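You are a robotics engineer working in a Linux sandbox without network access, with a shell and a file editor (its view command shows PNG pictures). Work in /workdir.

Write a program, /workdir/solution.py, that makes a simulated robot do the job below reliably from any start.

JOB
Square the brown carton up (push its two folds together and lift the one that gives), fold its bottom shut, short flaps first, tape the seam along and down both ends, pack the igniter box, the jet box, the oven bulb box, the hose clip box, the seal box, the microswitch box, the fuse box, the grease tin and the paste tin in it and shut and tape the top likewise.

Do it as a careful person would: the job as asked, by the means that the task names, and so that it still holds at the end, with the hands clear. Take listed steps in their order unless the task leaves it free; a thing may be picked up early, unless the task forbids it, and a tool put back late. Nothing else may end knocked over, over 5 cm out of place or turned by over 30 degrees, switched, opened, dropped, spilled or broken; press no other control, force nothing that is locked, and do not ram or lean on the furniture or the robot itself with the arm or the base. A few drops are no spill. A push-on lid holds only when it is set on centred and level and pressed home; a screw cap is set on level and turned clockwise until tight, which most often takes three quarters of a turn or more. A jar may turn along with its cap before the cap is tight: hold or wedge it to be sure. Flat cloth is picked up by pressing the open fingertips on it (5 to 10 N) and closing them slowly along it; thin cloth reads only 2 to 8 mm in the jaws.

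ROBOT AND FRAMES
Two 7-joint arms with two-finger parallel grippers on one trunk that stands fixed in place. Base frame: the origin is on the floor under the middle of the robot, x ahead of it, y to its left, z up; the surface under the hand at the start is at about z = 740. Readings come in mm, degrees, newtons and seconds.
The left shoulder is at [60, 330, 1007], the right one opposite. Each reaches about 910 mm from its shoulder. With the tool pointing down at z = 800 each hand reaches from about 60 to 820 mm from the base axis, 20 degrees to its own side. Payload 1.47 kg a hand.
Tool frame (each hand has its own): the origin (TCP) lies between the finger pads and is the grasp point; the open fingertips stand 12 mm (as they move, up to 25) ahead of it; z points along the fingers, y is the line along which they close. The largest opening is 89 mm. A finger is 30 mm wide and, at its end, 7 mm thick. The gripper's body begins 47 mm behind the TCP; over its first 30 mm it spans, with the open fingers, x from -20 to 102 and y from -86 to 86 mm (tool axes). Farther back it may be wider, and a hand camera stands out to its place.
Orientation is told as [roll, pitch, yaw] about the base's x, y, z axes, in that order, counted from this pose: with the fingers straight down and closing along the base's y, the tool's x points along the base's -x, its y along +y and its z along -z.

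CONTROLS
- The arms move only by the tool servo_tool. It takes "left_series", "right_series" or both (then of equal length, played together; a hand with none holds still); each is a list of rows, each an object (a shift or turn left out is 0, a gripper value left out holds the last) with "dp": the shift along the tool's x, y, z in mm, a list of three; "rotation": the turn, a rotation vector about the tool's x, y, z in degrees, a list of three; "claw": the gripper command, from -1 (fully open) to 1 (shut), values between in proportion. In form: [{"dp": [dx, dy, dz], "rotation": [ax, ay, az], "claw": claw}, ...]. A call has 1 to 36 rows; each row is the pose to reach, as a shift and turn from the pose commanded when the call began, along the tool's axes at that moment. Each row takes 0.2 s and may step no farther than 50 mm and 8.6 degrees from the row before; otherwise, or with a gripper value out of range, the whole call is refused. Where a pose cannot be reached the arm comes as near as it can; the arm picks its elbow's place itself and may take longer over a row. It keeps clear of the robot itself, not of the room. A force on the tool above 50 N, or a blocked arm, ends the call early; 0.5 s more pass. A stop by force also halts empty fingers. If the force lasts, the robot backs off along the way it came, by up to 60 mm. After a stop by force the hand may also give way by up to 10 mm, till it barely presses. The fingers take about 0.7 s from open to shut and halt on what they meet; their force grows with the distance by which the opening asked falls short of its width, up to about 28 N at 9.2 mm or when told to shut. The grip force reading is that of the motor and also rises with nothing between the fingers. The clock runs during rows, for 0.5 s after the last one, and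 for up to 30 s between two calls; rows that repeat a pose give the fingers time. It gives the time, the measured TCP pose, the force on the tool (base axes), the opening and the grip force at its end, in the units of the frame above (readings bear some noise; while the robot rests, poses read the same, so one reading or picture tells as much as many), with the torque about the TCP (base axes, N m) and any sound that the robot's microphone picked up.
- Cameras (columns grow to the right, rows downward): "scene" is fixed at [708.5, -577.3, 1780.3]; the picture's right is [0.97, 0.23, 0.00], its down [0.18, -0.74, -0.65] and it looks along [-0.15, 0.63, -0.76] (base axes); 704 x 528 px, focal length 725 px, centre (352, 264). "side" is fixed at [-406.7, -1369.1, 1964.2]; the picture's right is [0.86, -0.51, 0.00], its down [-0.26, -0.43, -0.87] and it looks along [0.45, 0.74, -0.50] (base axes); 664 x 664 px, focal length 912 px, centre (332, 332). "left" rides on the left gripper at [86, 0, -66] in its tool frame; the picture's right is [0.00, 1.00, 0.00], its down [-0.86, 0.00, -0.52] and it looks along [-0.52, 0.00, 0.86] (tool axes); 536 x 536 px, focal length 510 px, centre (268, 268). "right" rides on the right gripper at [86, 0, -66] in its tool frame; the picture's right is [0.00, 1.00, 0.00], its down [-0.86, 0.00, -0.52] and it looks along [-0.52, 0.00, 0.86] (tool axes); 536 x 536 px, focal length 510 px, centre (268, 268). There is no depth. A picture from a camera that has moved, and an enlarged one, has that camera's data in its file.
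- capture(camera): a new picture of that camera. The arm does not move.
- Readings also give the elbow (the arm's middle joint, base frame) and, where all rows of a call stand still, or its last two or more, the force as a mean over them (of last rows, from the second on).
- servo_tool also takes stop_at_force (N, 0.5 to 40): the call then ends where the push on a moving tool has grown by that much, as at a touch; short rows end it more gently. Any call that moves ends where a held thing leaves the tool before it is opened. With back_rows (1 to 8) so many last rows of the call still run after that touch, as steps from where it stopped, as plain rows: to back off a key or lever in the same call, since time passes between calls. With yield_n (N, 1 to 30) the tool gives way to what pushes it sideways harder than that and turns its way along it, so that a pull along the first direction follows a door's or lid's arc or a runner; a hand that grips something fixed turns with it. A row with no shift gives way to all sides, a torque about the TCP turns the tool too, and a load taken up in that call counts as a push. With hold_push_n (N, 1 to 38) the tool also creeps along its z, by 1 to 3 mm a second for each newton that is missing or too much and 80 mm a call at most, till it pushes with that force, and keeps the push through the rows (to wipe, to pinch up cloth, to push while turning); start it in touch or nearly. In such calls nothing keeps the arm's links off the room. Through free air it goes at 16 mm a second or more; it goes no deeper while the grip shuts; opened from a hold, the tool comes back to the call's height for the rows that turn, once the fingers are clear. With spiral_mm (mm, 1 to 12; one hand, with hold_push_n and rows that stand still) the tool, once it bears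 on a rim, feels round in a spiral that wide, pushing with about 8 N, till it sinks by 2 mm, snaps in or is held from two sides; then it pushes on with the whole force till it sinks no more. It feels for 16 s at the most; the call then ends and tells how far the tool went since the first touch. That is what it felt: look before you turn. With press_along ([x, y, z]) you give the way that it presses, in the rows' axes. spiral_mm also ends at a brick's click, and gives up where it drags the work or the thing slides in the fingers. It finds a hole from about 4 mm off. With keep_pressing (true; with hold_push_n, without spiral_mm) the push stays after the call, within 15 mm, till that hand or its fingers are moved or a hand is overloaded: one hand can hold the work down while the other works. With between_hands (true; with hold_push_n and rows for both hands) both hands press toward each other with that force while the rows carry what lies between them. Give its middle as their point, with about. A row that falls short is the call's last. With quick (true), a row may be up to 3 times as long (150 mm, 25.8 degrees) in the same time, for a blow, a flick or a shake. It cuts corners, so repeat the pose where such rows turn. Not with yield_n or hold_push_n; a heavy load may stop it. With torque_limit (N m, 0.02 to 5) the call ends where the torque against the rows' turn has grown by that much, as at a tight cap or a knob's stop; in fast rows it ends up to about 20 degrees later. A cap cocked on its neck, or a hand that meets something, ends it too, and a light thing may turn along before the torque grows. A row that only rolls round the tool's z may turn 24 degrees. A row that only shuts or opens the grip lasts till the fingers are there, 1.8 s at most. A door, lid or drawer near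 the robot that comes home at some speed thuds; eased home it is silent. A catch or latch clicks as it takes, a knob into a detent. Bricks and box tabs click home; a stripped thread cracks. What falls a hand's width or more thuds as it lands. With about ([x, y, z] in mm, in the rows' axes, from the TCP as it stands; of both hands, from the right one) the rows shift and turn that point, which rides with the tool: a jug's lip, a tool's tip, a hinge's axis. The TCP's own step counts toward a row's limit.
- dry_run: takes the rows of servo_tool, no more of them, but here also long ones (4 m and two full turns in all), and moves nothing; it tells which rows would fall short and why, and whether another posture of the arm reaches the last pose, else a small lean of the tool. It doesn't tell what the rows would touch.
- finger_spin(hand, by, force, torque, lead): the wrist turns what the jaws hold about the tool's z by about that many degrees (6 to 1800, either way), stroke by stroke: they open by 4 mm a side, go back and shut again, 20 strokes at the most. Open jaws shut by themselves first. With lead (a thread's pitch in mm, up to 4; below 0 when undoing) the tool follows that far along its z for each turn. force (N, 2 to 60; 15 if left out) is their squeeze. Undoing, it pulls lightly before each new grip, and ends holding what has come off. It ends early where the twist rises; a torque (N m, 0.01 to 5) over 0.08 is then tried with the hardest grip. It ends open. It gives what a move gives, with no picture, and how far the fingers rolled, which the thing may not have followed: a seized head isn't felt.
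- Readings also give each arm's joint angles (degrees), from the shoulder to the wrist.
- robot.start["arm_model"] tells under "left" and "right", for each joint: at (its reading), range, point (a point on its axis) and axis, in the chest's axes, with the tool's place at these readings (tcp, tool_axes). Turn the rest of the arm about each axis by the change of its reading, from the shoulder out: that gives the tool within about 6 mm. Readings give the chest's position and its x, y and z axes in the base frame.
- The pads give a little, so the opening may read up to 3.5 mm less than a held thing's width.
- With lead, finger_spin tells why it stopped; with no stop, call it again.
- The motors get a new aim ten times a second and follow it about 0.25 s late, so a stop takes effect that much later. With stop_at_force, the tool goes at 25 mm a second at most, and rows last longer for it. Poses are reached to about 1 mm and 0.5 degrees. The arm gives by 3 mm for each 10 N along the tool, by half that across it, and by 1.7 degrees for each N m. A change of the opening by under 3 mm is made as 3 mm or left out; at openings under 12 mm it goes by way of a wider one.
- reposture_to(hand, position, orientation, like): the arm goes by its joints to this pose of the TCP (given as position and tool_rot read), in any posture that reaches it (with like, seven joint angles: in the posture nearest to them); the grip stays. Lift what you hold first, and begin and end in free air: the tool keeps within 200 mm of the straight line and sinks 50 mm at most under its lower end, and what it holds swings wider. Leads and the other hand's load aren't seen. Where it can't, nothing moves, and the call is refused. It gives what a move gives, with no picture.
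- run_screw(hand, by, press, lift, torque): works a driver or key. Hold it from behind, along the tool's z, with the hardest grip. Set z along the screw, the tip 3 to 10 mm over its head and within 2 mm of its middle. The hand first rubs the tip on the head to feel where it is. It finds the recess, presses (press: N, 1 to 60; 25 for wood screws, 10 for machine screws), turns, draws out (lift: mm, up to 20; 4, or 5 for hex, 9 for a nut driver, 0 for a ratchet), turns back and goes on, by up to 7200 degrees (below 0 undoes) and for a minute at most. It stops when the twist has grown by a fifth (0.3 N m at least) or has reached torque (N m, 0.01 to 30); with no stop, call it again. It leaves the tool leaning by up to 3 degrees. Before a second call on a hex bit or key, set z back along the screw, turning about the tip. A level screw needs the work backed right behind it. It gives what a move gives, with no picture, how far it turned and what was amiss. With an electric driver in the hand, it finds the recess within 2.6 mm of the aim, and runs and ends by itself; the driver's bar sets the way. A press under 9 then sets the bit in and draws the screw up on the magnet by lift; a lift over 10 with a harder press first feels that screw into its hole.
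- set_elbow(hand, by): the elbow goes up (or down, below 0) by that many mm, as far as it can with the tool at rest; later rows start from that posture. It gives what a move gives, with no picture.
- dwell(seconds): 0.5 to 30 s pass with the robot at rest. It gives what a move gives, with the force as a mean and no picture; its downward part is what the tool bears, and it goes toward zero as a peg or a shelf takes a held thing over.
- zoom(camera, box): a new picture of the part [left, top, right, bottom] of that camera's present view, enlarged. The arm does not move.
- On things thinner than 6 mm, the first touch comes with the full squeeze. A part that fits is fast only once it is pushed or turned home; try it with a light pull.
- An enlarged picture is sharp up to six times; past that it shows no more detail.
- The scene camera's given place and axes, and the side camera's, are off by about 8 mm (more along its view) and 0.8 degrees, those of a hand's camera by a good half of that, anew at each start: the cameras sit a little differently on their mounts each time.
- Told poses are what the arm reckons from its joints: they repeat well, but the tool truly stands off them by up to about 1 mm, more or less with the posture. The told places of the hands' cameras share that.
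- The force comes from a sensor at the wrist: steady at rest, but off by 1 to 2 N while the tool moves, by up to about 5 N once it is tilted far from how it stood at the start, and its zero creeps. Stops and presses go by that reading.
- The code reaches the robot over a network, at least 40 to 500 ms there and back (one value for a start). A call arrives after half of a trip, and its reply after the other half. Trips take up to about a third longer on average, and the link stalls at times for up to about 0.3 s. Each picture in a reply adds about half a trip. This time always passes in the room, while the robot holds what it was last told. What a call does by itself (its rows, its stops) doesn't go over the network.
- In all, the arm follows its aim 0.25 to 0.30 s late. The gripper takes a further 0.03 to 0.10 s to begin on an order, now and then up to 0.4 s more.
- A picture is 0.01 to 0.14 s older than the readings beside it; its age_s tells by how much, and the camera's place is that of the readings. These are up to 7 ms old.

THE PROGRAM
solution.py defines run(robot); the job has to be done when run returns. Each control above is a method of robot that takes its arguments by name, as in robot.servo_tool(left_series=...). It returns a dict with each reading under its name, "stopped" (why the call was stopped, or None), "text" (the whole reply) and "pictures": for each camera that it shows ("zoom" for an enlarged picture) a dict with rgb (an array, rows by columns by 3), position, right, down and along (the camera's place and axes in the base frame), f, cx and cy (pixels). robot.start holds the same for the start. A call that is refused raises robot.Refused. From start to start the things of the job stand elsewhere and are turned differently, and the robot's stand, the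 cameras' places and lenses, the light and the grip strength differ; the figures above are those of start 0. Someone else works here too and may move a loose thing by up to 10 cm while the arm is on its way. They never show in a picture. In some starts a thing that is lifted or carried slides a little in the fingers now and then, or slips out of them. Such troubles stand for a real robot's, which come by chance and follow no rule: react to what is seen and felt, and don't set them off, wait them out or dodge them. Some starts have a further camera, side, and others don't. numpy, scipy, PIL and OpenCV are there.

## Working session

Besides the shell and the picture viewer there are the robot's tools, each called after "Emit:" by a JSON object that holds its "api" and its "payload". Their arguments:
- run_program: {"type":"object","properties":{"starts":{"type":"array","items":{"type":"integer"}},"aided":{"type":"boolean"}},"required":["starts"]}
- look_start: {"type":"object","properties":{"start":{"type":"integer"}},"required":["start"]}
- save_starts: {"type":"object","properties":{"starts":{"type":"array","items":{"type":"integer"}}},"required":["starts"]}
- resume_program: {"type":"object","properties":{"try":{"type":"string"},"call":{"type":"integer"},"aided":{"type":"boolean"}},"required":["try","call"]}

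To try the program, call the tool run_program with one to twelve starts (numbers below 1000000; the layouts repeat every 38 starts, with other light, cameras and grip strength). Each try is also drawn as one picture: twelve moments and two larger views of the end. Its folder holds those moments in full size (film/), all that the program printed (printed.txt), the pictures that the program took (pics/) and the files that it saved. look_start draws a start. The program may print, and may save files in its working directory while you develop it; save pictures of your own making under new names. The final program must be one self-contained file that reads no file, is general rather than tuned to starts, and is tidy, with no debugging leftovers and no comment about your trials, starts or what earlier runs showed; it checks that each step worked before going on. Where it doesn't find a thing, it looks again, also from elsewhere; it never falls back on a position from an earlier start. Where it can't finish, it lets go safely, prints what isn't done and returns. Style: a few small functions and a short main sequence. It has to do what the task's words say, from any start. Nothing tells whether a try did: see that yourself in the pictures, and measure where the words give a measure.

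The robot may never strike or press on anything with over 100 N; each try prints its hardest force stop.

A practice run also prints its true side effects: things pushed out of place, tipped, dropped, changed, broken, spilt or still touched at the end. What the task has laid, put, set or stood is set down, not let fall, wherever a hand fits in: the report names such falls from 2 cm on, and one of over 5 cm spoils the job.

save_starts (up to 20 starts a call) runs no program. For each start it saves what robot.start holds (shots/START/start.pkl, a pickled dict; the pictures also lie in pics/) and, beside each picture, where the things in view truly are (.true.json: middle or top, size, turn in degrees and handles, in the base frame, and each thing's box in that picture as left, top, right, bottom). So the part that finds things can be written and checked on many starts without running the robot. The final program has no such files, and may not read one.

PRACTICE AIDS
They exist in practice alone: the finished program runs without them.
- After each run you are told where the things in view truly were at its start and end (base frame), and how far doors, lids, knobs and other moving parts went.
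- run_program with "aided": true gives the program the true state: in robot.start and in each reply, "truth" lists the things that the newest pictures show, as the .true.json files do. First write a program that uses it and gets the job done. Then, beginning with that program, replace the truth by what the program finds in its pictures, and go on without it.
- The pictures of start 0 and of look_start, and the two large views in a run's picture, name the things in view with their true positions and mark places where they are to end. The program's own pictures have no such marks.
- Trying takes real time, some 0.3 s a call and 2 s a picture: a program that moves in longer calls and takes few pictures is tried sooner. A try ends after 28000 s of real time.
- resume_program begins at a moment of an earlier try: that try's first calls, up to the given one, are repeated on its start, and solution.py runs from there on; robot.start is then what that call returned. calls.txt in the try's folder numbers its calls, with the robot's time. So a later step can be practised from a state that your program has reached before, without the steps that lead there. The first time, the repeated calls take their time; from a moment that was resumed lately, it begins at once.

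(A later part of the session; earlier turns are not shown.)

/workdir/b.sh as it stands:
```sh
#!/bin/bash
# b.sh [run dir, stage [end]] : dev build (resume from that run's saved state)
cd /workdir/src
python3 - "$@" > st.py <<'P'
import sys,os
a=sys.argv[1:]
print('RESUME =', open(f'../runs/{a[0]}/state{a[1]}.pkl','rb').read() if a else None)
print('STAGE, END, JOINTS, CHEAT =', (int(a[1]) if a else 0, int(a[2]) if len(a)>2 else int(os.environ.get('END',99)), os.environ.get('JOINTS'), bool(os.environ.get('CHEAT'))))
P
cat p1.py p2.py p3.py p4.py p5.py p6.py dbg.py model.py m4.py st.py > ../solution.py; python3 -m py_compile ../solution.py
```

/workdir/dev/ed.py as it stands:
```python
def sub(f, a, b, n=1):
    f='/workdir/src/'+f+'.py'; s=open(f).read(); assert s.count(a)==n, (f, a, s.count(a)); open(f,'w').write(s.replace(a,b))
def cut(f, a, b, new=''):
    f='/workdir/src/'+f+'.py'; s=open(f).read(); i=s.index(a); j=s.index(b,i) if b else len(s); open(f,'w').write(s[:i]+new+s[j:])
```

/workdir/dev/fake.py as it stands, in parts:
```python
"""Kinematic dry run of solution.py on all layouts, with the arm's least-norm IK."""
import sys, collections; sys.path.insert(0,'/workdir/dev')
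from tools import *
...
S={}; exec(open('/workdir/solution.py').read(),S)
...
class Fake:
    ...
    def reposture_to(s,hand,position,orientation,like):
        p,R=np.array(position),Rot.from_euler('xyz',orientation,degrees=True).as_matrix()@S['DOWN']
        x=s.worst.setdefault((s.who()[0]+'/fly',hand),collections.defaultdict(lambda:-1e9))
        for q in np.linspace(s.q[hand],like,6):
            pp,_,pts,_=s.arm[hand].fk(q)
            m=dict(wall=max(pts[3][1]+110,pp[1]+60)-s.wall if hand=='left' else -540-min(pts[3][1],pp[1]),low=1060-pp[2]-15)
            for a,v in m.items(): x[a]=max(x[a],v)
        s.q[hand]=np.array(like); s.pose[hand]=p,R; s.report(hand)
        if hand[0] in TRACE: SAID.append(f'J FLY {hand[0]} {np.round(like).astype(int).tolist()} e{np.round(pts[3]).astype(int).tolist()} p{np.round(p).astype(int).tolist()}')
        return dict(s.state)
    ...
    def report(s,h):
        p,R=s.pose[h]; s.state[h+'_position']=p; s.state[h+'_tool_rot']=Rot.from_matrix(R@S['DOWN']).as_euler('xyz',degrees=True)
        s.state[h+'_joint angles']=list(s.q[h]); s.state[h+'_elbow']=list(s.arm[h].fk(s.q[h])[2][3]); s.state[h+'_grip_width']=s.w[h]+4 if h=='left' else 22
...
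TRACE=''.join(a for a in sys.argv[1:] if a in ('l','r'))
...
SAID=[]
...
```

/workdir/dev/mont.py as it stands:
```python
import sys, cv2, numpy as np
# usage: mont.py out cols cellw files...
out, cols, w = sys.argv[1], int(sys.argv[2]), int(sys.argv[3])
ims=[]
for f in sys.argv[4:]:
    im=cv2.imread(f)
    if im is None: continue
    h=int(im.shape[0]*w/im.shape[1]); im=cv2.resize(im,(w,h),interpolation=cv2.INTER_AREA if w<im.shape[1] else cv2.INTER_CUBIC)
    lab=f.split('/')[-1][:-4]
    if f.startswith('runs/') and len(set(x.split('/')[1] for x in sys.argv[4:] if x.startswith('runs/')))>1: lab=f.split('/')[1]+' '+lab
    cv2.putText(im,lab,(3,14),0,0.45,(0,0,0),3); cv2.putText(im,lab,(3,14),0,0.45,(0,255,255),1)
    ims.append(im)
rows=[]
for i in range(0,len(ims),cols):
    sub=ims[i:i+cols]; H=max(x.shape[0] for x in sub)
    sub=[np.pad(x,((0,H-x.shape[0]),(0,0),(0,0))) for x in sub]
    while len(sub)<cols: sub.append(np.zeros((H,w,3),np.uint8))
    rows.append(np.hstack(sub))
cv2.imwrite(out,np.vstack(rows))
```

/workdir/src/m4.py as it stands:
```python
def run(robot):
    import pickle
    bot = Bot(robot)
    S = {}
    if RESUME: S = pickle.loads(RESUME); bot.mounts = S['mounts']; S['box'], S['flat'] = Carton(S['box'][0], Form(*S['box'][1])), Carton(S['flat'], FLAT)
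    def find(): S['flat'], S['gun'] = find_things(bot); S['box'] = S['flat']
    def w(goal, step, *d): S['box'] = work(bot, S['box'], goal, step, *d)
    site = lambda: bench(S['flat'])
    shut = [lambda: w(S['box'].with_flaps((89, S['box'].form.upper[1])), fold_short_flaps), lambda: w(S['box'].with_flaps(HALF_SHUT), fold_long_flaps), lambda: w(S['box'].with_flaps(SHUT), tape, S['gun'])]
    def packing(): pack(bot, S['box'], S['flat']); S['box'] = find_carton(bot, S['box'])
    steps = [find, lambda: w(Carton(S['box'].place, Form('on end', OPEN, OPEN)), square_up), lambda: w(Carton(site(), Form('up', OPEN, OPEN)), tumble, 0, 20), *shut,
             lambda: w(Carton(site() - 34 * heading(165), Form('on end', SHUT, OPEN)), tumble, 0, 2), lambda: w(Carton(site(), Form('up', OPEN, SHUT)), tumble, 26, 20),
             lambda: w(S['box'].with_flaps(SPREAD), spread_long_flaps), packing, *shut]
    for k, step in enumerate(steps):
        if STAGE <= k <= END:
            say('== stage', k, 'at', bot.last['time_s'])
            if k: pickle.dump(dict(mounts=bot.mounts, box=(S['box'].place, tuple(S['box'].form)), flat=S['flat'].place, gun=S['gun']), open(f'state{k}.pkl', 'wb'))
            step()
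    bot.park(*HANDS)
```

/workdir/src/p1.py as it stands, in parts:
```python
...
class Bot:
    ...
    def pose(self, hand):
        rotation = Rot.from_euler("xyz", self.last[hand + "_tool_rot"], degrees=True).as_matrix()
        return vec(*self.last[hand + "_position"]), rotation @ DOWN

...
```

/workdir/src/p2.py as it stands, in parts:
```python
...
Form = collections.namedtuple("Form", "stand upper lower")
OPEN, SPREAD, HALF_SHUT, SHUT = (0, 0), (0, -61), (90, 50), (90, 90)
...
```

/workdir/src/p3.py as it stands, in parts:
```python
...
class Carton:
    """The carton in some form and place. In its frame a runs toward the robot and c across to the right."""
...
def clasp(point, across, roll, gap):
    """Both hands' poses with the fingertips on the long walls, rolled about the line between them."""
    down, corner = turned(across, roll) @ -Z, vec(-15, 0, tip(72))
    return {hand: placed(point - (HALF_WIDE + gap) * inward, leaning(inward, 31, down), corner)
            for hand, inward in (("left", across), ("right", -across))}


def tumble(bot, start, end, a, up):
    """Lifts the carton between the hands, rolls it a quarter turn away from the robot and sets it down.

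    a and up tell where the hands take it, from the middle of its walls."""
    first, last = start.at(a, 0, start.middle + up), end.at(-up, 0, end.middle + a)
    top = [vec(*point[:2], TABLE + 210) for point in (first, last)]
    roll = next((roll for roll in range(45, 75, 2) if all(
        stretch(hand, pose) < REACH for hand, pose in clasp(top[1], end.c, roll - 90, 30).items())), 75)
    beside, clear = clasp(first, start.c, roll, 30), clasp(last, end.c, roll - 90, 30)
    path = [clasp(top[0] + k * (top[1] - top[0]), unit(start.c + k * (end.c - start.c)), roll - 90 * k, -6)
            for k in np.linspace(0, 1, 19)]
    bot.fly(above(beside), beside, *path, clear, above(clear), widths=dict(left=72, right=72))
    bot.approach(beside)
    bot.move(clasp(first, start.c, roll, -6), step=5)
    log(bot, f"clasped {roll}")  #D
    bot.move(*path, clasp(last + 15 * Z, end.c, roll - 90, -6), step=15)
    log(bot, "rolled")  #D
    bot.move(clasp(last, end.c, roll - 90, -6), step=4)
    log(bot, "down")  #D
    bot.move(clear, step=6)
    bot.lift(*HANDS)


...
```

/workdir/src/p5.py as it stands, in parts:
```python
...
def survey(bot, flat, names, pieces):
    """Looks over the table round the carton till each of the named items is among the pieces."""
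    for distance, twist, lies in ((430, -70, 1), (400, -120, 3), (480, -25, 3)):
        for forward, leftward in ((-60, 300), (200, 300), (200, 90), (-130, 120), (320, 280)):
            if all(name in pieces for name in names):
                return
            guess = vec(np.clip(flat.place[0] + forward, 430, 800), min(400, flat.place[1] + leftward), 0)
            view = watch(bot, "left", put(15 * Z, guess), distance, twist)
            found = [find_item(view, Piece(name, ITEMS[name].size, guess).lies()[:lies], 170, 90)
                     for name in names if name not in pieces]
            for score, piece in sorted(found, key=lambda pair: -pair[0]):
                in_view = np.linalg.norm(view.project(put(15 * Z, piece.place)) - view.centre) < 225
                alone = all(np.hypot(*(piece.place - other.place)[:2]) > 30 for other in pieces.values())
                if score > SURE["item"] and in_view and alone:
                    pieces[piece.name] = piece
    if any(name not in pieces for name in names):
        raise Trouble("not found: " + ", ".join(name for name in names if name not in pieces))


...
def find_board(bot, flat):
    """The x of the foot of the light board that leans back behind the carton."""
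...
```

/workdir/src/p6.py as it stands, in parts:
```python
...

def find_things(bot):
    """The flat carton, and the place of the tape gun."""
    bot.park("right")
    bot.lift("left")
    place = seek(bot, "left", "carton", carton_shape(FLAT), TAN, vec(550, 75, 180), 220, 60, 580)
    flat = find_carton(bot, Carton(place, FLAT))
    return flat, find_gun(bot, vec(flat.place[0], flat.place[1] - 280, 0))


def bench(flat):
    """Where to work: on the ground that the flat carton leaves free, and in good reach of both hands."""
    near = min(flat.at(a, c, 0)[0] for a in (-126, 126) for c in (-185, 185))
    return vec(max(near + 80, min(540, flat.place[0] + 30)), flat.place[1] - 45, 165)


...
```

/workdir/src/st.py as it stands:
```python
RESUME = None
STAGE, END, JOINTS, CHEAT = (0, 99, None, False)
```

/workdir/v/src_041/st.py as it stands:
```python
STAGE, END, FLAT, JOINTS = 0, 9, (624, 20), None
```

```bash
cd /workdir && cat > v/e.py <<'E'
import sys; sys.path.insert(0,'/workdir/dev')
from ed import *
sub('p6','max(near + 80, min(540, flat.place[0] + 30))','max(near + 80, np.clip(flat.place[0] + BACK, 485, 540))')
sub('p6','def find_things','BACK = -25\ndef find_things')
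E
python3 v/e.py; ./b.sh && OMP_NUM_THREADS=1 python3 dev/fake.py | cut -c1-200;  grep "strain\|TROUBLE\|poor\|room -\|room [0-3]$" v/fake.txt | grep -v "slot\|strain left [23][0-9] " | cut -c1-90 | head -50
```

```text
skip 2 skip 4 skip 28 skip 34 
find_things l  wall[5] 27@8,9@16,5@31
find_things/fly l  wall[5] 27@8,9@16,5@31
tumble2/fly l  wall[2] 6@13,5@8
tumble2 l  jump[1] 26@22 lim[6] -0@13,-1@12,-2@33 wall[4] 25@13,8@29,5@8
tumble2 r  jump[4] 37@25,37@36,37@17
find_carton2/fly l  wall[1] 35@13
take_gun r  jump[4] 33@7,26@32,26@31
tape_seam r  lim[8] -0@7,-0@26,-0@8 wall[8] 40@19,23@13,17@33
lay_gun/fly r  wall[8] 40@19,23@13,17@33
lay_gun r  err[2] 14@31,12@20 jump[9] 35@33,33@31,33@13
return_gun r  jump[19] 54@30,46@6,40@7 lim[1] -0@30
tumble6/fly l  wall[2] 2@30,1@6
tumble6 l  wall[2] 2@30,1@6
tumble6 r  err[4] 7@21,7@36,7@25 jump[7] 38@25,38@36,37@21 lim[4] -0@36,-0@25,-1@21
work6 r  err[4] 7@21,7@36,7@25 lim[4] -0@36,-0@25,-1@21
tumble7 r  jump[5] 32@35,30@0,30@23 hit[19] 8@32,8@27,8@9
pack/fly l  wall[1] 1@6
pack l  wall[2] 2@6,1@8
carry l  wall[2] 7@8,5@6
5 9 hose clip box side 90 lean 24 play 13 room 2
6 9 oven bulb box side 270 lean 32 play 13 room -26
8 6 strain left 121 [ 56.  -6. -48. 132. 114.  40. -37.]
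8 7 strain left 74 [ 57.  -4. -48. 129. 109.  38. -29.]
8 9 seal box side 0 lean 24 play 13 room 1
8 12 strain right 51 [ 11.   2.   0. 128.  58.   9. -65.]
10 12 strain right 49 [ 63.  18. -56.  96.  61.  66.  92.]
12 2 strain left 47 [-48. -21.  66. 128. 149.   5. -23.]
12 9 poor free place -4.674850453791294
12 9 strain left 44 [ 36.  59. -59.  67.  44.  34.   6.]
13 2 strain left 56 [ 74. -16. -24. 149.  66. -35.  57.]
13 6 strain right 25 [ -0. -17.  -0. 115.  -0.  82.  -0.]
13 9 hose clip box side 270 lean 44 play 8 room -0
14 12 strain right 59 [ 60.  19. -56.  95.  62.  68.  91.]
14 12 strain right 27 [ 7. 10.  0. 90.  0. 79. 87.]
16 2 strain left 45 [-34. -36.  55. 143. 133.  11.   1.]
20 2 strain left 55 [ 67.  -5. -51. 128. 142.  23. -53.]
20 6 strain left 114 [ 64.  -2. -48. 129. 123.  36. -40.]
20 7 strain left 89 [ 11.  -0.   5. 127. 120.  36. -35.]
20 7 strain right 27 [-66. -31.  50. 114.  23.  87. -22.]
30 2 strain left 40 [-37. -16.  60. 130. 147.  14. -33.]
30 9 igniter box side 0 lean 0 play 13 room 3
31 2 strain left 55 [ 67.  -5. -51. 128. 142.  23. -53.]
31 6 strain left 114 [ 64.  -2. -48. 129. 123.  36. -40.]
31 7 strain left 89 [ 11.  -0.   5. 127. 120.  36. -35.]
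33 2 strain left 50 [-32. -21.  58. 134. 143.  16. -25.]
```

```bash
cd /workdir && cat > v/e.py <<'E'
import sys; sys.path.insert(0,'/workdir/dev')
from ed import *
sub('p6','BACK = -25\n','')
sub('p6','flat.place[0] + BACK','flat.place[0] + forward')
sub('p6','def bench(flat):','def bench(flat, forward):')
sub('m4',"site = lambda: bench(S['flat'])","site = lambda f=30: bench(S['flat'], f)")
sub('m4',"Carton(site(), Form('up', OPEN, SHUT))","Carton(site(-20), Form('up', OPEN, SHUT))")
sub('p3','clasp(last, end.c, roll - 90, 30)','clasp(last, end.c, roll - 90, 18)')
E
python3 v/e.py; ./b.sh && OMP_NUM_THREADS=1 python3 dev/fake.py | cut -c1-200 | grep "tumble\|pack\|carry\|fold\|spread";  grep " 9 \|TROUBLE\|poor\|room -\|room [0-3]$" v/fake.txt | grep "strain\|poor\|room -\|room [0-3]$" | grep -v "slot\|strain left [23][0-9] " | cut -c1-90 | head -50
```

```text
tumble2/fly l  wall[2] 34@13,5@8
tumble2 l  lim[7] -0@10,-1@13,-1@12 wall[4] 48@24,34@13,8@29
tumble2 r  jump[1] 43@27
fold_short_flaps l  lim[1] -3@10
tumble6/fly l  wall[5] 6@18,3@24,2@30
tumble6 l  wall[5] 6@18,3@24,2@30
tumble6 r  jump[5] 33@9,32@19,30@33
tumble7 r  jump[2] 29@9,25@26 hit[19] 8@9,8@32,8@27
pack/fly l  wall[1] 1@6
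pack l  wall[2] 2@6,1@8
carry l  wall[2] 7@8,5@6
5 9 hose clip box side 90 lean 24 play 13 room 2
6 9 oven bulb box side 270 lean 32 play 13 room -26
8 9 seal box side 0 lean 24 play 13 room 1
12 9 poor free place -4.674850453791294
12 9 strain left 44 [ 36.  59. -59.  67.  44.  34.   6.]
13 9 hose clip box side 270 lean 44 play 8 room -0
30 9 igniter box side 0 lean 0 play 13 room 3
```

```bash
cd /workdir && python3 - <<'E'
s=open('/workdir/dev/fake.py').read()
s=s.replace("                for a,v in m.items(): x[a]=max(x[a],v)\n            s.pose[h]=p,R; s.report(h)\n            if TRACE","                if TRACE and m.get('hit',-9)>0: H=S['hand_points'](s.w[h]); k=S['gaps'](p+H@R.T,s.items+s.gun).argmin(); SAID.append(f'HIT {who} {m[\"hit\"]:.0f} {H[k].round()} {(p+R@H[k]).round()} {p.round()} {R[:,2].round(2)} gun {np.round(s.gun[0][:2])}')\n                for a,v in m.items(): x[a]=max(x[a],v)\n            s.pose[h]=p,R; s.report(h)\n            if TRACE")
open('/workdir/dev/fake.py','w').write(s)
E
OMP_NUM_THREADS=1 python3 dev/fake.py 9 32 r >/dev/null; grep HIT v/fake.txt | cut -c1-140 | awk 'NR%3==0' | head -14
```

```text
9 HIT tumble7 8 [ 15. -81. -45.] [ 547. -103.  788.] [480. -48. 824.] [-0.45  0.65 -0.61] gun [ 538. -144.]
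32 HIT tumble7 6 [ 15. -81. -45.] [ 548. -162.  788.] [ 481. -106.  824.] [-0.45  0.65 -0.61] gun [ 530. -207.]
```

```bash
cd /workdir && cat > v/e.py <<'E'
import sys; sys.path.insert(0,'/workdir/dev')
from ed import *
sub('p3','def tumble(bot, start, end, a, up):','def tumble(bot, start, end, a, up, least):')
sub('p3','''from the middle of its walls."""''','''from the middle of its walls; they begin rolled by least or more."""''')
sub('p3','range(45, 75, 2)','range(least, 75, 2)')
sub('m4','tumble, 0, 20)','tumble, 0, 20, 45)')
sub('m4','tumble, 0, 2)','tumble, 0, 2, 45)')
sub('m4','tumble, 26, 20)','tumble, 26, 20, 57)')
E
python3 v/e.py; ./b.sh && OMP_NUM_THREADS=1 python3 dev/fake.py | cut -c1-200 | grep "tumble7\|spread\|7";  grep " 7 strain" v/fake.txt | cut -c1-90 | head -50
```

```text
find_things l  wall[5] 27@8,9@16,5@31
find_things/fly l  wall[5] 27@8,9@16,5@31
tumble2 l  lim[7] -0@10,-1@13,-1@12 wall[4] 48@24,34@13,8@29
tumble2 r  jump[1] 43@27
take_gun r  jump[4] 33@7,26@32,26@31
tape_seam r  lim[8] -0@7,-0@26,-0@8 wall[7] 40@19,21@13,17@33
lay_gun/fly r  wall[7] 40@19,21@13,17@33
return_gun r  jump[18] 54@30,46@6,40@7 lim[1] -0@30
tumble7 r  jump[4] 48@9,28@19,25@18 hit[3] -3@23,-6@21,-6@27
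carry l  wall[2] 7@8,5@6
8 7 strain left 74 [ 57.  -4. -48. 129. 109.  38. -29.]
20 7 strain left 89 [ 11.  -0.   5. 127. 120.  36. -35.]
22 7 strain right 38 [-66. -31.  50. 114.  23.  87. -22.]
31 7 strain left 89 [ 11.  -0.   5. 127. 120.  36. -35.]
35 7 strain right 28 [-66. -31.  50. 114.  23.  87. -22.]
```

```bash
cd /workdir
./b.sh
```

```text
(no output)
```

Emit:
{"api": "run_program", "payload": {"starts": [20,11], "aided": true}}

```text
start 20: the program ran to its end; ended at 1177 s after 564 calls; force stops 0; side effects: none; picture: runs/043_start20/film.png
truly, at the start (base frame, mm): brown carton middle [624.0, 95.0, 742.0], turned -90.0 degrees; igniter box middle [515.0, 336.0, 758.0], turned 148.0 degrees; brown carton inside top [579.0, 95.0, 818.0], turned -90.0 degrees; jet box middle [499.0, 263.0, 754.0], turned -4.0 degrees; oven bulb box middle [602.0, 360.0, 757.0], turned -93.0 degrees; hose clip box middle [704.0, 252.0, 756.0], turned 81.0 degrees; seal box middle [703.0, 393.0, 753.0], turned 108.0 degrees; microswitch box middle [820.0, 202.0, 755.0], turned -143.0 degrees; fuse box middle [599.0, 241.0, 752.0], turned 95.0 degrees; grease tin middle [811.0, 301.0, 756.0], turned -47.0 degrees; paste tin middle [824.0, 108.0, 756.0], turned 46.0 degrees; brown carton back bottom flap middle [535.0, -55.0, 751.0], turned to 0.0 degrees (shut 90.0, open 0.0); brown carton right bottom flap middle [539.0, -90.0, 744.0], turned to -0.0 degrees (shut 90.0, open 0.0); brown carton back wall middle [624.0, -55.0, 751.0], turned to 178.0 degrees (shut 90.0, open 0.0); brown carton right wall middle [624.0, -90.0, 744.0], turned to 2.0 degrees (shut 90.0, open 0.0); brown carton left bottom flap middle [539.0, 130.0, 748.0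], turned to 0.0 degrees (shut 90.0, open 0.0)
truly, at the end (base frame, mm): brown carton middle [593.0, 55.0, 792.0], turned -14.0 degrees; brown carton back top flap middle [567.0, -57.0, 843.0], turned to 90.3 degrees (shut 90.0, open 0.0); red tape gun middle [637.0, -286.0, 769.0], turned -1.0 degrees; brown carton back wall middle [558.0, -94.0, 792.0], turned to 91.2 degrees (shut 90.0, open 0.0); brown carton left top flap middle [504.0, -1.0, 839.0], turned to 90.0 degrees (shut 90.0, open 0.0); brown carton front top flap middle [583.0, 18.0, 843.0], turned to 90.3 degrees (shut 90.0, open 0.0); brown carton left wall middle [467.0, 8.0, 792.0], turned to 88.8 degrees (shut 90.0, open 0.0); brown carton right top flap middle [647.0, -38.0, 839.0], turned to 90.6 degrees (shut 90.0, open 0.0)
truly, parts that move: brown carton back bottom flap turns from 90 (shut) to 0 (open) degrees: 0 at the start, 0 to 90.4 on the way, 90 at the end; brown carton right bottom flap turns from 90 (shut) to 0 (open) degrees: -0 at the start, -0 to 152.6 on the way, 89.9 at the end; brown carton back wall turns from 90 (shut) to 0 (open) degrees: 178 at the start, 82.5 to 178 on the way, 91.2 at the end; brown carton right wall turns from 90 (shut) to 0 (open) degrees: 2 at the start, 2 to 133.9 on the way, 88.8 at the end; brown carton left bottom flap turns from 90 (shut) to 0 (open) degrees: 0 at the start, 0 to 152.8 on the way, 89.7 at the end; brown carton front bottom flap turns from 90 (shut) to 0 (open) degrees: 0 at the start, 0 to 90.4 on the way, 90 at the end; brown carton left wall turns from 90 (shut) to 0 (open) degrees: 2 at the start, 2 to 133.9 on the way, 88.8 at the end; brown carton left top flap turns from 90 (shut) to 0 (open) degrees: 0 at the start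, 0 to 136.6 on the way, 90 at the end

start 11: the program ran to its end; ended at 1272 s after 678 calls; force stops 0; side effects: paste tin was let fall 3 cm into its place; picture: runs/043_start11/film.png
truly, at the start (base frame, mm): brown carton middle [461.0, 90.0, 742.0], turned -95.0 degrees; igniter box middle [442.0, 340.0, 758.0], turned 77.0 degrees; brown carton inside top [416.0, 94.0, 818.0], turned -95.0 degrees; jet box middle [401.0, 262.0, 754.0], turned 42.0 degrees; oven bulb box middle [488.0, 402.0, 757.0], turned 82.0 degrees; hose clip box middle [531.0, 297.0, 756.0], turned -2.0 degrees; seal box middle [632.0, 344.0, 753.0], turned 1.0 degrees; microswitch box middle [723.0, 194.0, 755.0], turned 13.0 degrees; fuse box middle [826.0, 277.0, 752.0], turned -16.0 degrees; grease tin middle [690.0, 276.0, 756.0], turned 166.0 degrees; paste tin middle [670.0, 90.0, 756.0], turned 14.0 degrees; brown carton back wall middle [447.0, -60.0, 751.0], turned to 178.0 degrees (shut 90.0, open 0.0); brown carton back top flap middle [535.0, -68.0, 751.0], turned to 0.0 degrees (shut 90.0, open 0.0); brown carton left wall middle [464.0, 125.0, 748.0], turned to 2.0 degrees (shut 90.0, open 0.0); brown carton back bottom flap middle [358.0, -51.0, 751.0], turned to 0.0 degrees (shut 90.0, open 0.0); brown carton right wall middle [443.0, -95.0, 744.0], turned to 2.0 degrees (shut 90.0, open 0.0)
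truly, at the end (base frame, mm): brown carton middle [479.0, 24.0, 792.0], turned -18.0 degrees; igniter box middle [440.0, 4.0, 765.0], turned -108.0 degrees; jet box middle [478.0, -107.0, 761.0], turned -105.0 degrees; oven bulb box middle [413.0, -86.0, 763.0], turned -107.0 degrees; hose clip box middle [423.0, -40.0, 763.0], turned -107.0 degrees; microswitch box middle [491.0, -61.0, 762.0], turned -108.0 degrees; fuse box middle [456.0, -1.0, 793.0], turned -107.0 degrees; grease tin middle [458.0, -48.0, 792.0], turned 48.0 degrees; paste tin middle [462.0, -92.0, 794.0], turned 18.0 degrees; brown carton back top flap middle [445.0, -86.0, 843.0], turned to 90.3 degrees (shut 90.0, open 0.0); red tape gun middle [554.0, -236.0, 769.0], turned 3.0 degrees; brown carton back wall middle [433.0, -123.0, 792.0], turned to 91.2 degrees (shut 90.0, open 0.0); brown carton right top flap middle [526.0, -73.0, 839.0], turned to 90.0 degrees (shut 90.0, open 0.0); brown carton front top flap middle [467.0, -12.0, 843.0], turned to 90.3 degrees (shut 90.0, open 0.0); brown carton left top flap middle [386.0, -26.0, 839.0], turned to 90.0 degrees (shut 90.0, open 0.0); brown carton right wall middle [562.0, -85.0, 792.0], turned to 88.8 degrees (shut 90.0, open 0.0)
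truly, parts that move: brown carton back wall turns from 90 (shut) to 0 (open) degrees: 178 at the start, 46.4 to 178 on the way, 91.2 at the end; brown carton back top flap turns from 90 (shut) to 0 (open) degrees: 0 at the start, -105.3 to 90.3 on the way, 90.3 at the end; brown carton left wall turns from 90 (shut) to 0 (open) degrees: 2 at the start, 2 to 133.6 on the way, 88.8 at the end; brown carton back bottom flap turns from 90 (shut) to 0 (open) degrees: 0 at the start, 0 to 90.4 on the way, 90 at the end; brown carton right wall turns from 90 (shut) to 0 (open) degrees: 2 at the start, 2 to 133.6 on the way, 88.8 at the end; brown carton left bottom flap turns from 90 (shut) to 0 (open) degrees: 0 at the start, 0 to 151.7 on the way, 89.7 at the end; brown carton right top flap turns from 90 (shut) to 0 (open) degrees: -0 at the start, -0 to 150.6 on the way, 90 at the end; brown carton right bottom flap turns from 90 (shut) to 0 (open) degrees: -0 at the start, -0 to 153.2 on the way, 89.7 at the end
tape: the right hand could not reach its goal
```

```bash
cd /workdir && awk '/== stage 9/{f=1} f' runs/043_start20/log.txt | cut -c1-190 | grep -v "  press" | head -90
```

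```text
== stage 9 at 514.1
   see 18 microswitch box  0.82 err -217.2 160.1 46.8
igniter box side 0 lean 0 play 13 room 6
  slot igniter box 7 firm 20 flap 4 room 21
#543 picked 54.5 16.1 F -0,-0,0 | -0,0,0 front_t=-61 back_t=-61 (594, 56, 792, -15, 90)
#554   down -3 54.5 F -0,-0,0 | 0,-0,0 front_t=-61 (594, 56, 792, -15, 90)
jet box side 0 lean 0 play 13 room 10
  slot jet box 7 firm 18 flap 3 room 12
#570 picked 49.6 15.9 F 0,-0,0 | 0,0,0 front_t=-61 (594, 56, 792, -15, 90)
#582   down -3 49.6 F -0,-1,-0 | 0,-0,0  (594, 56, 792, -15, 90) stopped in row 10 (left hand): the force on the tool changed by as much as was asked; the commanded pose now lies on the row'
oven bulb box side 0 lean 0 play 13 room 10
  slot oven bulb box 7 firm 17 flap 4 room 3
#601 picked 55.2 15.7 F 0,-0,0 | -0,-0,0 front_t=-61 back_t=-61 (594, 56, 792, -15, 90)
#615   down -3 55.2 F -1,0,2 | 0,-0,0  (594, 56, 792, -15, 90)
hose clip box side 0 lean 0 play 13 room 10
  slot hose clip box 7 firm 21 flap 4 room 7
#630 picked 51.1 17.3 F 0,-0,0 | 0,0,-0 front_t=-61 (594, 56, 792, -15, 90)
#645   down -4 51.1 F 0,-0,0 | -0,-0,0  (594, 56, 792, -15, 90) stopped in row 10 (left hand): the force on the tool changed by as much as was asked; the commanded pose now lies on the row's
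seal box side 0 lean 0 play 13 room 10
  slot seal box 7 firm 19 flap 3 room 4
#662 picked 47.2 15.6 F 0,0,0 | -0,0,0 back_t=-61 front_t=-61 (594, 56, 792, -15, 90)
#674   down -3 47.2 F 0,-0,2 | -0,-0,0 front_t=-63 (594, 56, 792, -15, 90)
microswitch box side 0 lean 24 play 13 room 10
   see 26 microswitch box  1.24 err 0.0 2.7 -0.0
#692 picked 53.2 15.2 F 1,-0,2 | 0,-0,0 front_t=-61 (594, 56, 792, -15, 90)
#700   down 1 53.2 F -0,-0,-0 | -0,-0,0 front_t=-61 (594, 56, 792, -15, 90) stopped in row 10 (left hand): the force on the tool changed by as much as was asked; the commanded pose now lies 
microswitch box side 0 lean 0 play 13 room 10
  slot microswitch box 7 firm 18 flap 2 room 3
#716 picked 49.6 0.1 F 0,0,-0 | 0,-0,0 front_t=-61 (594, 56, 792, -15, 90)
microswitch box side 0 lean 0 play 13 room 10
  slot microswitch box 7 firm 18 flap 2 room 3
#746 picked 53.2 15.0 F 0,0,0 | -0,-0,0 front_t=-61 back_t=-61 (594, 56, 792, -15, 90)
#757   down -3 53.2 F 0,-0,0 | -0,-0,0  (594, 56, 792, -15, 90) stopped in row 10 (left hand): the force on the tool changed by as much as was asked; the commanded pose now lies on the row's
fuse box side 0 lean 0 play 13 room 10
  slot fuse box 43 firm 12 flap 5 room 10
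#772 picked 45.6 15.9 F 0,-0,0 | 0,-0,0 front_t=-61 (594, 56, 792, -15, 90)
#782   down -2 45.6 F 0,-0,0 | 0,0,0 front_t=-61 (594, 56, 792, -15, 90) stopped in row 10 (left hand): the force on the tool changed by as much as was asked; the commanded pose now lies on 
grease tin side 0 lean 12 play 13 room 10
#799 picked 43.2 16.4 F -0,-0,-0 | 0,0,0 front_t=-61 back_t=-61 (594, 56, 792, -15, 90)
#807   down -0 43.2 F -0,-0,0 | 0,0,0 front_t=-61 back_t=-61 (594, 56, 792, -15, 90) stopped in row 10 (left hand): the force on the tool changed by as much as was asked; the commanded pose 
grease tin side 0 lean 0 play 13 room 10
  slot grease tin 39 firm 14 flap 16 room 13
#822 picked 43.6 16.5 F 0,0,-0 | 0,-0,0 front_t=-61 back_t=-61 (594, 56, 792, -15, 90)
#833   down -2 43.6 F 2,-1,2 | 0,-0,0  (594, 56, 792, -15, 90)
paste tin side 300 lean 32 play 13 room 10
strain left 26 [ 10.  51.  -1.  50.  29.  57. -59.]
#850 picked 43.6 16.2 F 0,-1,0 | 0,-0,0 front_t=-61 (594, 56, 792, -15, 90)
#861   down 1 43.6 F -0,-1,0 | 0,-0,0 front_t=-61 (594, 56, 792, -15, 90) stopped in row 10 (left hand): the force on the tool changed by as much as was asked; the commanded pose now lies on
paste tin side 0 lean 0 play 13 room 10
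  slot paste tin 41 firm 11 flap 4 room 12
#878 picked 44.0 16.4 F 0,0,-0 | 0,-0,0 front_t=-61 (594, 56, 792, -15, 90)
#889   down -2 44.0 F 0,-0,0 | 0,-0,0 back_t=-61 (594, 56, 792, -15, 90) stopped in row 10 (left hand): the force on the tool changed by as much as was asked; the commanded pose now lies on 
  in igniter box [ 33. -46.   7.] (28, -46) 7
  in jet box [-43.  50.   7.] (-43, 48) 0
  in oven bulb box [28. 50.  7.] (30, 48) 7
  in hose clip box [36.  1.  8.] (35, 2) 9
  in seal box [-44. -45.   7.] (-48, -46) 0
  in microswitch box [-36.   2.   7.] (-40, 2) 8
  in fuse box [ 13. -46.  41.] (15, -47) 7
  in grease tin [-3. -0. 36.] (-2, -1) 2
  in paste tin [12. 51. 39.] (14, 47) 7
   see 38 carton ((0, -61), (90, 90)) 0.90 err 2.3 4.5 0.7
== stage 10 at 903.9
#933 short F 5,-2,14 | -2,2,2 right_t=152 left_t=137 ERR-l[7, -2, 13]/1 (593, 56, 792, -15, 90)
#939 short rest F 0,-0,-0 | -0,-0,0 left_t=82 front_t=-61 back_t=-61 (591, 57, 792, -15, 90)
   see 39 carton ((89, -61), (90, 90)) 1.09 err -0.3 4.2 -0.3
   see 39 carton ((0, -61), (90, 90)) 0.85 err 3.1 3.4 -0.0
== stage 11 at 953.0
#972 long 30 F 1,11,6 | -5,-10,2 back_t=31 front_t=10 left_t=82 ERR-l[4, 8, 5]/1 (591, 53, 792, -15, 90)
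#980 long F -3,6,13 | -3,-4,10 front_t=84 ERR-l[2, 2, 10]/0 ERR-r[2, -1, 8]/1 (590, 57, 792, -14, 90)
#982 long rest F 0,-0,0 | -0,1,0 front_t=37 back_t=46 left_t=87 (590, 57, 792, -14, 90)
   see 40 carton ((90, 50), (90, 90)) 0.83 err -0.2 3.7 -0.2
   see 40 carton ((89, -61), (90, 90)) 0.60 err 2.5 5.8 -0.2
== stage 12 at 990.2
   see 41 tape gun  1.12 err 2.1 0.5 -0.7
   see 42 tape gun  1.03 err 3.8 -0.8 -0.8
#1013 gun 22.0 27.9 F 0,-0,0 | -0,-0,5 back_t=46 (590, 57, 792, -14, 90)
#1032 held F -2,2,17 | -0,-0,-4  ERR-l[2, -2, 12]/0 (590, 56, 792, -14, 90)
#1042 free F -2,2,17 | -1,1,-4  ERR-l[2, -2, 12]/0 (590, 56, 792, -14, 90)
#1050 SOUND F -2,1,17 | 4,-0,-4  ERR-l[2, -2, 12]/0 ERR-r[4, -2, 48]/2 (590, 56, 792, -14, 90) heard: snap, rip, rip
#1050 far top F -2,1,17 | 4,-0,-4  ERR-l[2, -2, 12]/0 (590, 56, 792, -14, 90) heard: snap, rip, rip
#1055 on top F -2,1,16 | -0,1,0  ERR-l[2, -2, 12]/0 (590, 56, 792, -14, 90) heard: rip
#1063 left off F -0,-0,-0 | 0,0,4  (590, 56, 792, -14, 90)
#1072 middle F -0,-0,-0 | -0,0,5  (590, 56, 792, -14, 90)
#1076 near F -0,-0,-0 | 0,0,8  (590, 56, 792, -14, 90) heard: rip, rip
#1086 held F -7,4,16 | -0,1,6  ERR-l[0, 0, 11]/0 (590, 56, 792, -14, 90)
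#1090 over F -5,3,16 | -0,0,-3  ERR-l[1, -1, 11]/0 (591, 56, 792, -14, 90) heard: rip
#1092 round F -5,3,16 | -2,1,-3  ERR-l[1, -1, 11]/0 (591, 56, 792, -14, 90)
#1099 SOUND F -2,1,15 | -6,2,-3  ERR-l[2, -1, 11]/1 ERR-r[-2, 2, -47]/1 (593, 55, 792, -14, 90) heard: rip, snap, rip
#1099 deep real 115.3 -62.0 50.7 F -2,1,15 | -6,2,-3  ERR-l[2, -1, 11]/1 (593, 55, 792, -14, 90) heard: rip, snap, rip
```

View /workdir/runs/043_start20/film.png

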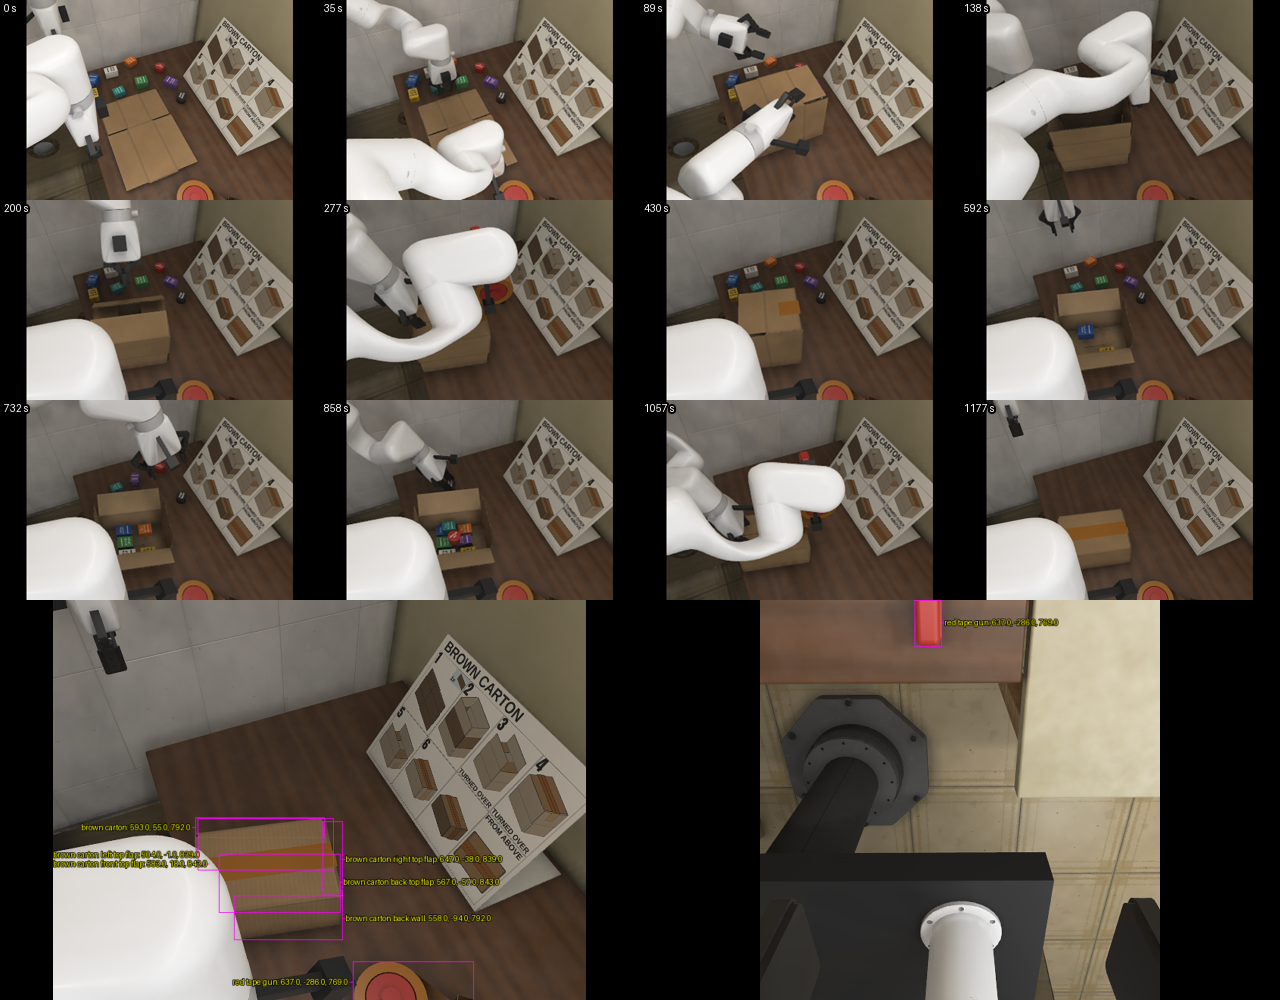

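```bash
cd /workdir && awk '/== stage 12/{f=1} f' runs/043_start20/log.txt | tail -n +19 | cut -c1-170; echo; awk '/== stage 5/{f=1} /== stage 6/{f=0} f' runs/043_start20/log.txt | grep "SOUND\|cut\|deep\|press" | cut -c1-170; echo; awk '/== stage 9/{f=1} f' runs/043_start11/log.txt | cut -c1-150 | grep -v "  press\|slot\|  down\|picked" | head -90; ls runs/043_start20/pics | grep -v "json" | tr '\n' ' '
```

```text
#1090 over F -5,3,16 | -0,0,-3  ERR-l[1, -1, 11]/0 (591, 56, 792, -14, 90) heard: rip
#1092 round F -5,3,16 | -2,1,-3  ERR-l[1, -1, 11]/0 (591, 56, 792, -14, 90)
#1094   press 5.1 F -3,2,16 | -5,1,-4  ERR-l[2, -1, 11]/0 (592, 56, 792, -14, 90) heard: rip
#1095   press 7.1 F -2,2,16 | -6,2,-3  ERR-l[2, -1, 11]/0 (592, 56, 792, -14, 90)
#1096   press 8.1 F -2,2,16 | -6,2,-3  ERR-l[2, -1, 11]/1 (592, 56, 792, -14, 90)
#1099 SOUND F -2,1,15 | -6,2,-3  ERR-l[2, -1, 11]/1 ERR-r[-2, 2, -47]/1 (593, 55, 792, -14, 90) heard: rip, snap, rip
#1099 deep real 115.3 -62.0 50.7 F -2,1,15 | -6,2,-3  ERR-l[2, -1, 11]/1 (593, 55, 792, -14, 90) heard: rip, snap, rip
#1100 cut 46 real 114.8 -62.6 44.8 F -2,1,15 | -6,1,-4  ERR-l[2, -1, 11]/1 (593, 55, 792, -14, 90)
#1102 SOUND F -1,1,15 | -7,2,-3  ERR-l[2, -1, 11]/1 ERR-r[9, -1, 7]/5 (593, 55, 792, -14, 90) heard: snap
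#1102 cut 42 real 115.8 -62.9 40.6 F -1,1,15 | -7,2,-3  ERR-l[2, -1, 11]/1 (593, 55, 792, -14, 90) heard: snap
#1105 off F -1,1,15 | -1,1,-4  ERR-l[2, -1, 11]/1 (593, 55, 792, -14, 90)
refused right [-54. -17.  65. 140.  62.   4. -44.] [ 1.000e-01 -2.600e+01  2.210e+01  1.301e+02  9.140e+01 -1.510e+01
 -4.110e+01] it found no way there; nothing moved
   see 46 tape gun  1.14 err 2.1 0.7 -0.1
   see 47 carton ((90, 90), (90, 90)) 0.85 err -0.5 4.6 -0.3
   see 47 carton ((90, 50), (90, 90)) 0.77 err -0.6 4.0 -0.6

#262   press 4.1 F -2,1,17 | 3,-0,-4  ERR-l[2, -2, 13]/1 (593, 53, 866, 166, 90)
#263   press 6.0 F -2,1,17 | 4,-0,-4  ERR-l[2, -2, 13]/1 (593, 53, 866, 166, 90)
#264   press 6.8 F -2,1,17 | 4,-0,-4  ERR-l[2, -2, 13]/1 (593, 53, 866, 166, 90) heard: rip
#272   press 2.4 F -1,1,17 | -0,1,2  ERR-l[2, -2, 13]/1 (593, 53, 866, 166, 90)
#273   press 3.1 F -2,1,17 | -0,1,4  ERR-l[2, -2, 13]/1 (593, 53, 866, 166, 90)
#309   press 3.2 F -2,1,16 | -6,2,-4  ERR-l[1, -1, 13]/0 (595, 53, 866, 166, 90)
#310   press 4.9 F -1,0,16 | -6,2,-3  ERR-l[1, -1, 13]/1 (595, 53, 866, 166, 90)
#311   press 5.7 F -1,0,16 | -6,2,-4  ERR-l[2, -1, 13]/1 (595, 53, 866, 166, 90)
#312   press 6.5 F 0,-0,16 | -7,2,-4  ERR-l[2, -1, 13]/1 (595, 53, 866, 166, 90)
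#315 deep real 117.6 -63.2 50.6 F -0,0,16 | -6,2,-3  ERR-l[2, -1, 13]/1 (595, 53, 866, 166, 90) heard: rip
#316 cut 46 real 118.0 -63.5 44.4 F -0,0,16 | -6,2,-3  ERR-l[2, -1, 13]/1 (595, 53, 866, 166, 90)
#318 SOUND F 0,-0,16 | -7,2,-3  ERR-l[2, -1, 13]/1 ERR-r[8, -2, 7]/6 (595, 53, 866, 166, 90) heard: snap
#318 cut 42 real 119.1 -63.2 40.4 F 0,-0,16 | -7,2,-3  ERR-l[2, -1, 13]/1 (595, 53, 866, 166, 90) heard: snap

== stage 9 at 447.9
   see 18 seal box  0.83 err -231.1 -79.8 39.6
   see 18 microswitch box  0.82 err -233.7 210.6 70.4
   see 18 fuse box  0.83 err -425.0 -13.1 58.1
igniter box side 0 lean 0 play 13 room 10
   see 21 oven bulb box  0.75 err -1.3 0.4 0.2
jet box side 0 lean 0 play 13 room 10
#508 STOP F -0,0,1 | -0,-0,-0 front_t=-60 back_t=-61 ERR-l[0, 0, 40]/0 (504, 42, 792, -16, 90) stopped in row 4 (left hand): the held thing left the t
SLIPPED jet box [401. 263. 816.]
   see 23 seal box  0.84 err -233.0 -84.0 43.9
   see 23 microswitch box  0.83 err -233.6 210.4 70.5
   see 23 fuse box  0.82 err -426.8 -17.1 63.5
jet box side 0 lean 0 play 13 room 10
#543 SOUND F 0,0,1 | -0,-0,-0 front_t=-60 back_t=-61 ERR-l[30, -98, 174]/8 (504, 42, 792, -16, 90) heard: thud stopped in row 13 (left hand): the held
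#543 STOP F 0,0,1 | -0,-0,-0 front_t=-60 back_t=-61 ERR-l[30, -98, 174]/8 (504, 42, 792, -16, 90) heard: thud stopped in row 13 (left hand): the held 
SLIPPED jet box [428. 162. 990.]
   see 29 seal box  0.81 err -211.5 -145.9 54.5
   see 29 microswitch box  0.82 err -234.0 210.5 70.5
jet box side 180 lean 0 play 13 room 4
oven bulb box side 0 lean 0 play 13 room 10
hose clip box side 0 lean 0 play 13 room 10
seal box side 0 lean 0 play 13 room 10
   see 35 grease tin  0.65 err -0.2 1.7 0.0
microswitch box side 270 lean 44 play 13 room -42
poor free place 3.4980098055238074
   see 36 grease tin  0.36 err 8.4 -7.0 0.0
microswitch box side 0 lean 0 play 13 room 3
fuse box side 0 lean 44 play 13 room -5
poor free place -23.74597354941244
fuse box side 90 lean 0 play 13 room 7
   see 39 grease tin  0.83 err -0.6 0.5 0.0
fuse box side 0 lean 0 play 13 room 10
grease tin side 90 lean -4 play 13 room 6
   see 41 grease tin  0.84 err -0.9 1.3 0.0
   see 41 grease tin  0.84 err -0.9 1.3 0.0
grease tin side 90 lean -4 play 13 room 6
   see 45 grease tin  0.80 err -0.9 -0.6 0.0
   see 45 grease tin  0.80 err -0.9 -0.6 0.0
grease tin side 90 lean -4 play 13 room 6
   see 49 grease tin  0.83 err -0.6 1.1 0.0
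   see 49 grease tin  0.83 err -0.6 1.1 0.0
grease tin side 90 lean -4 play 13 room 6
   see 53 grease tin  0.82 err -0.6 0.9 0.0
   see 53 grease tin  0.82 err -0.6 0.9 0.0
   see 54 paste tin  0.81 err -352.0 159.6 0.0
grease tin side 60 lean -8 play 13 room 7
   see 57 grease tin  0.93 err -0.5 0.9 0.0
   see 57 grease tin  0.92 err -0.4 1.0 0.0
grease tin side 0 lean 0 play 13 room 10
paste tin side 0 lean 40 play 13 room -70
poor free place -1.4728803352062414
paste tin side 30 lean 44 play 13 room -75
poor free place 6.7032437686586945
strain left 55 [ 24.  15.   4. 108. -56.  35.  82.]
   see 64 paste tin  0.82 err -351.5 160.2 0.0
paste tin side 0 lean 44 play 13 room -68
poor free place -4.477776354840557
paste tin side 90 lean 0 play 13 room 6
  in igniter box [ 52. -23.   7.] (28, -46) 7
  in jet box [-14.  74.   7.] (-43, 48) 4
  in oven bulb box [55. 70.  7.] (30, 48) 6
  in hose clip box [57. 23.  7.] (35, 2) 8
  in seal box [-27. -19.   7.] (-48, -46) 0
  in microswitch box [-14.  26.   8.] (-40, 2) 9
  in fuse box [ 35. -23.  41.] (15, -47) 7
  in grease tin [21. 22. 36.] (-2, -1) 3
  in paste tin [11. 74. 40.] (14, 47) 94
   see 70 carton ((0, -61), (90, 90)) 0.84 err -1.1 0.5 0.0
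== stage 10 at 1071.6
#1099 short F 2,-1,3 | -2,2,1 right_t=151 left_t=150 (479, 24, 792, -18, 90)
#1104 short rest F 1,-0,0 | -0,-1,-1 back_t=-61 front_t=-68 (479, 24, 792, -18, 90)
   see 71 carton ((89, -61), (90, 90)) 1.06 err -1.5 0.6 -0.2
   see 71 carton ((0, -61), (90, 90)) 0.82 err -1.0 -1.2 -0.2
== stage 11 at 1114.6
#1133 long 30 F 0,3,1 | -0,-2,0 back_t=29 front_t=29 (479, 24, 792, -18, 90)
#1141 long F -2,6,14 | -4,-6,14  ERR-l[2, 1, 7]/0 ERR-r[1, -1, 7]/0 (479, 24, 792, -18, 90)
#1143 long rest F -0,-0,1 | 0,-1,-1 front_t=37 back_t=46 (479, 24, 792, -18, 90)
   see 72 carton ((90, 50), (90, 90)) 0.76 err -2.1 -0.9 -0.6
   see 72 carton ((89, -61), (90, 90)) 0.57 err -22.7 -80.0 0.5
== stage 12 at 1150.5
   see 73 tape gun  1.17 err 1.4 2.1 -0.9
   see 74 tape gun  1.05 err 5.1 0.6 -1.1
#1171 gun 22.0 21.1 F 0,0,1 | 0,-1,-0  (479, 24, 792, -18, 90)
#1187 held F -2,2,18 | -0,-0,-5  ERR-l[1, -3, 9]/0 (479, 24, 792, -18, 90)
#1195 free F -2,2,18 | 0,-0,-4  ERR-l[2, -3, 9]/0 (479, 24, 792, -18, 90)
#1202 far top F -2,2,18 | 5,-2,-5  ERR-l[2, -3, 9]/0 (479, 24, 792, -18, 90) heard: rip
#1206 on top F -2,2,17 | 0,-0,-3  ERR-l[2, -3, 9]/0 (479, 24, 792, -18, 90) heard: rip
#1214 left off F -0,0,1 | 1,-0,3  (479, 24, 792, -18, 90)
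#1222 middle F 0,0,1 | 0,-1,5  (479, 24, 792, -18, 90)
#1227 STOP F -0,0,1 | 1,-1,4  ERR-r[-67, 22, -13]/9 (479, 24, 792, -18, 90) right hand out of reach, approached as far as the arm can: row 13 (row 13:
000_left.png 000_right.png 000_scene.png 000_side.png 010_left.png 014_left.png 017_right.png 042_left.png 074_left.png 096_left.png 113_left.png 117_right.png 122_right.png 127_right.png 147_right.png 184_right.png 185_side.png 186_zoom.png 207_right.png 215_left.png 240_left.png 266_left.png 284_left.png 287_left.png 290_left.png 293_left.png 294_scene.png 299_left.png 313_left.png 327_left.png 342_left.png 357_left.png 371_left.png 385_left.png 393_left.png 396_left.png 400_left.png 404_left.png 417_left.png 431_left.png 445_left.png 458_left.png 472_left.png 484_left.png 488_left.png 506_left.png 520_left.png 523_right.png 529_right.png 533_right.png 550_right.png 581_right.png 582_side.png 583_zoom.png 609_right.png 616_left.png 
```

```bash
cd /workdir && P=runs/043_start20/pics; python3 dev/mont.py v/a.png 3 520 $P/186_zoom.png $P/583_zoom.png $P/616_left.png $P/550_right.png $P/581_right.png $P/215_left.png
```

```text
(no output)
```

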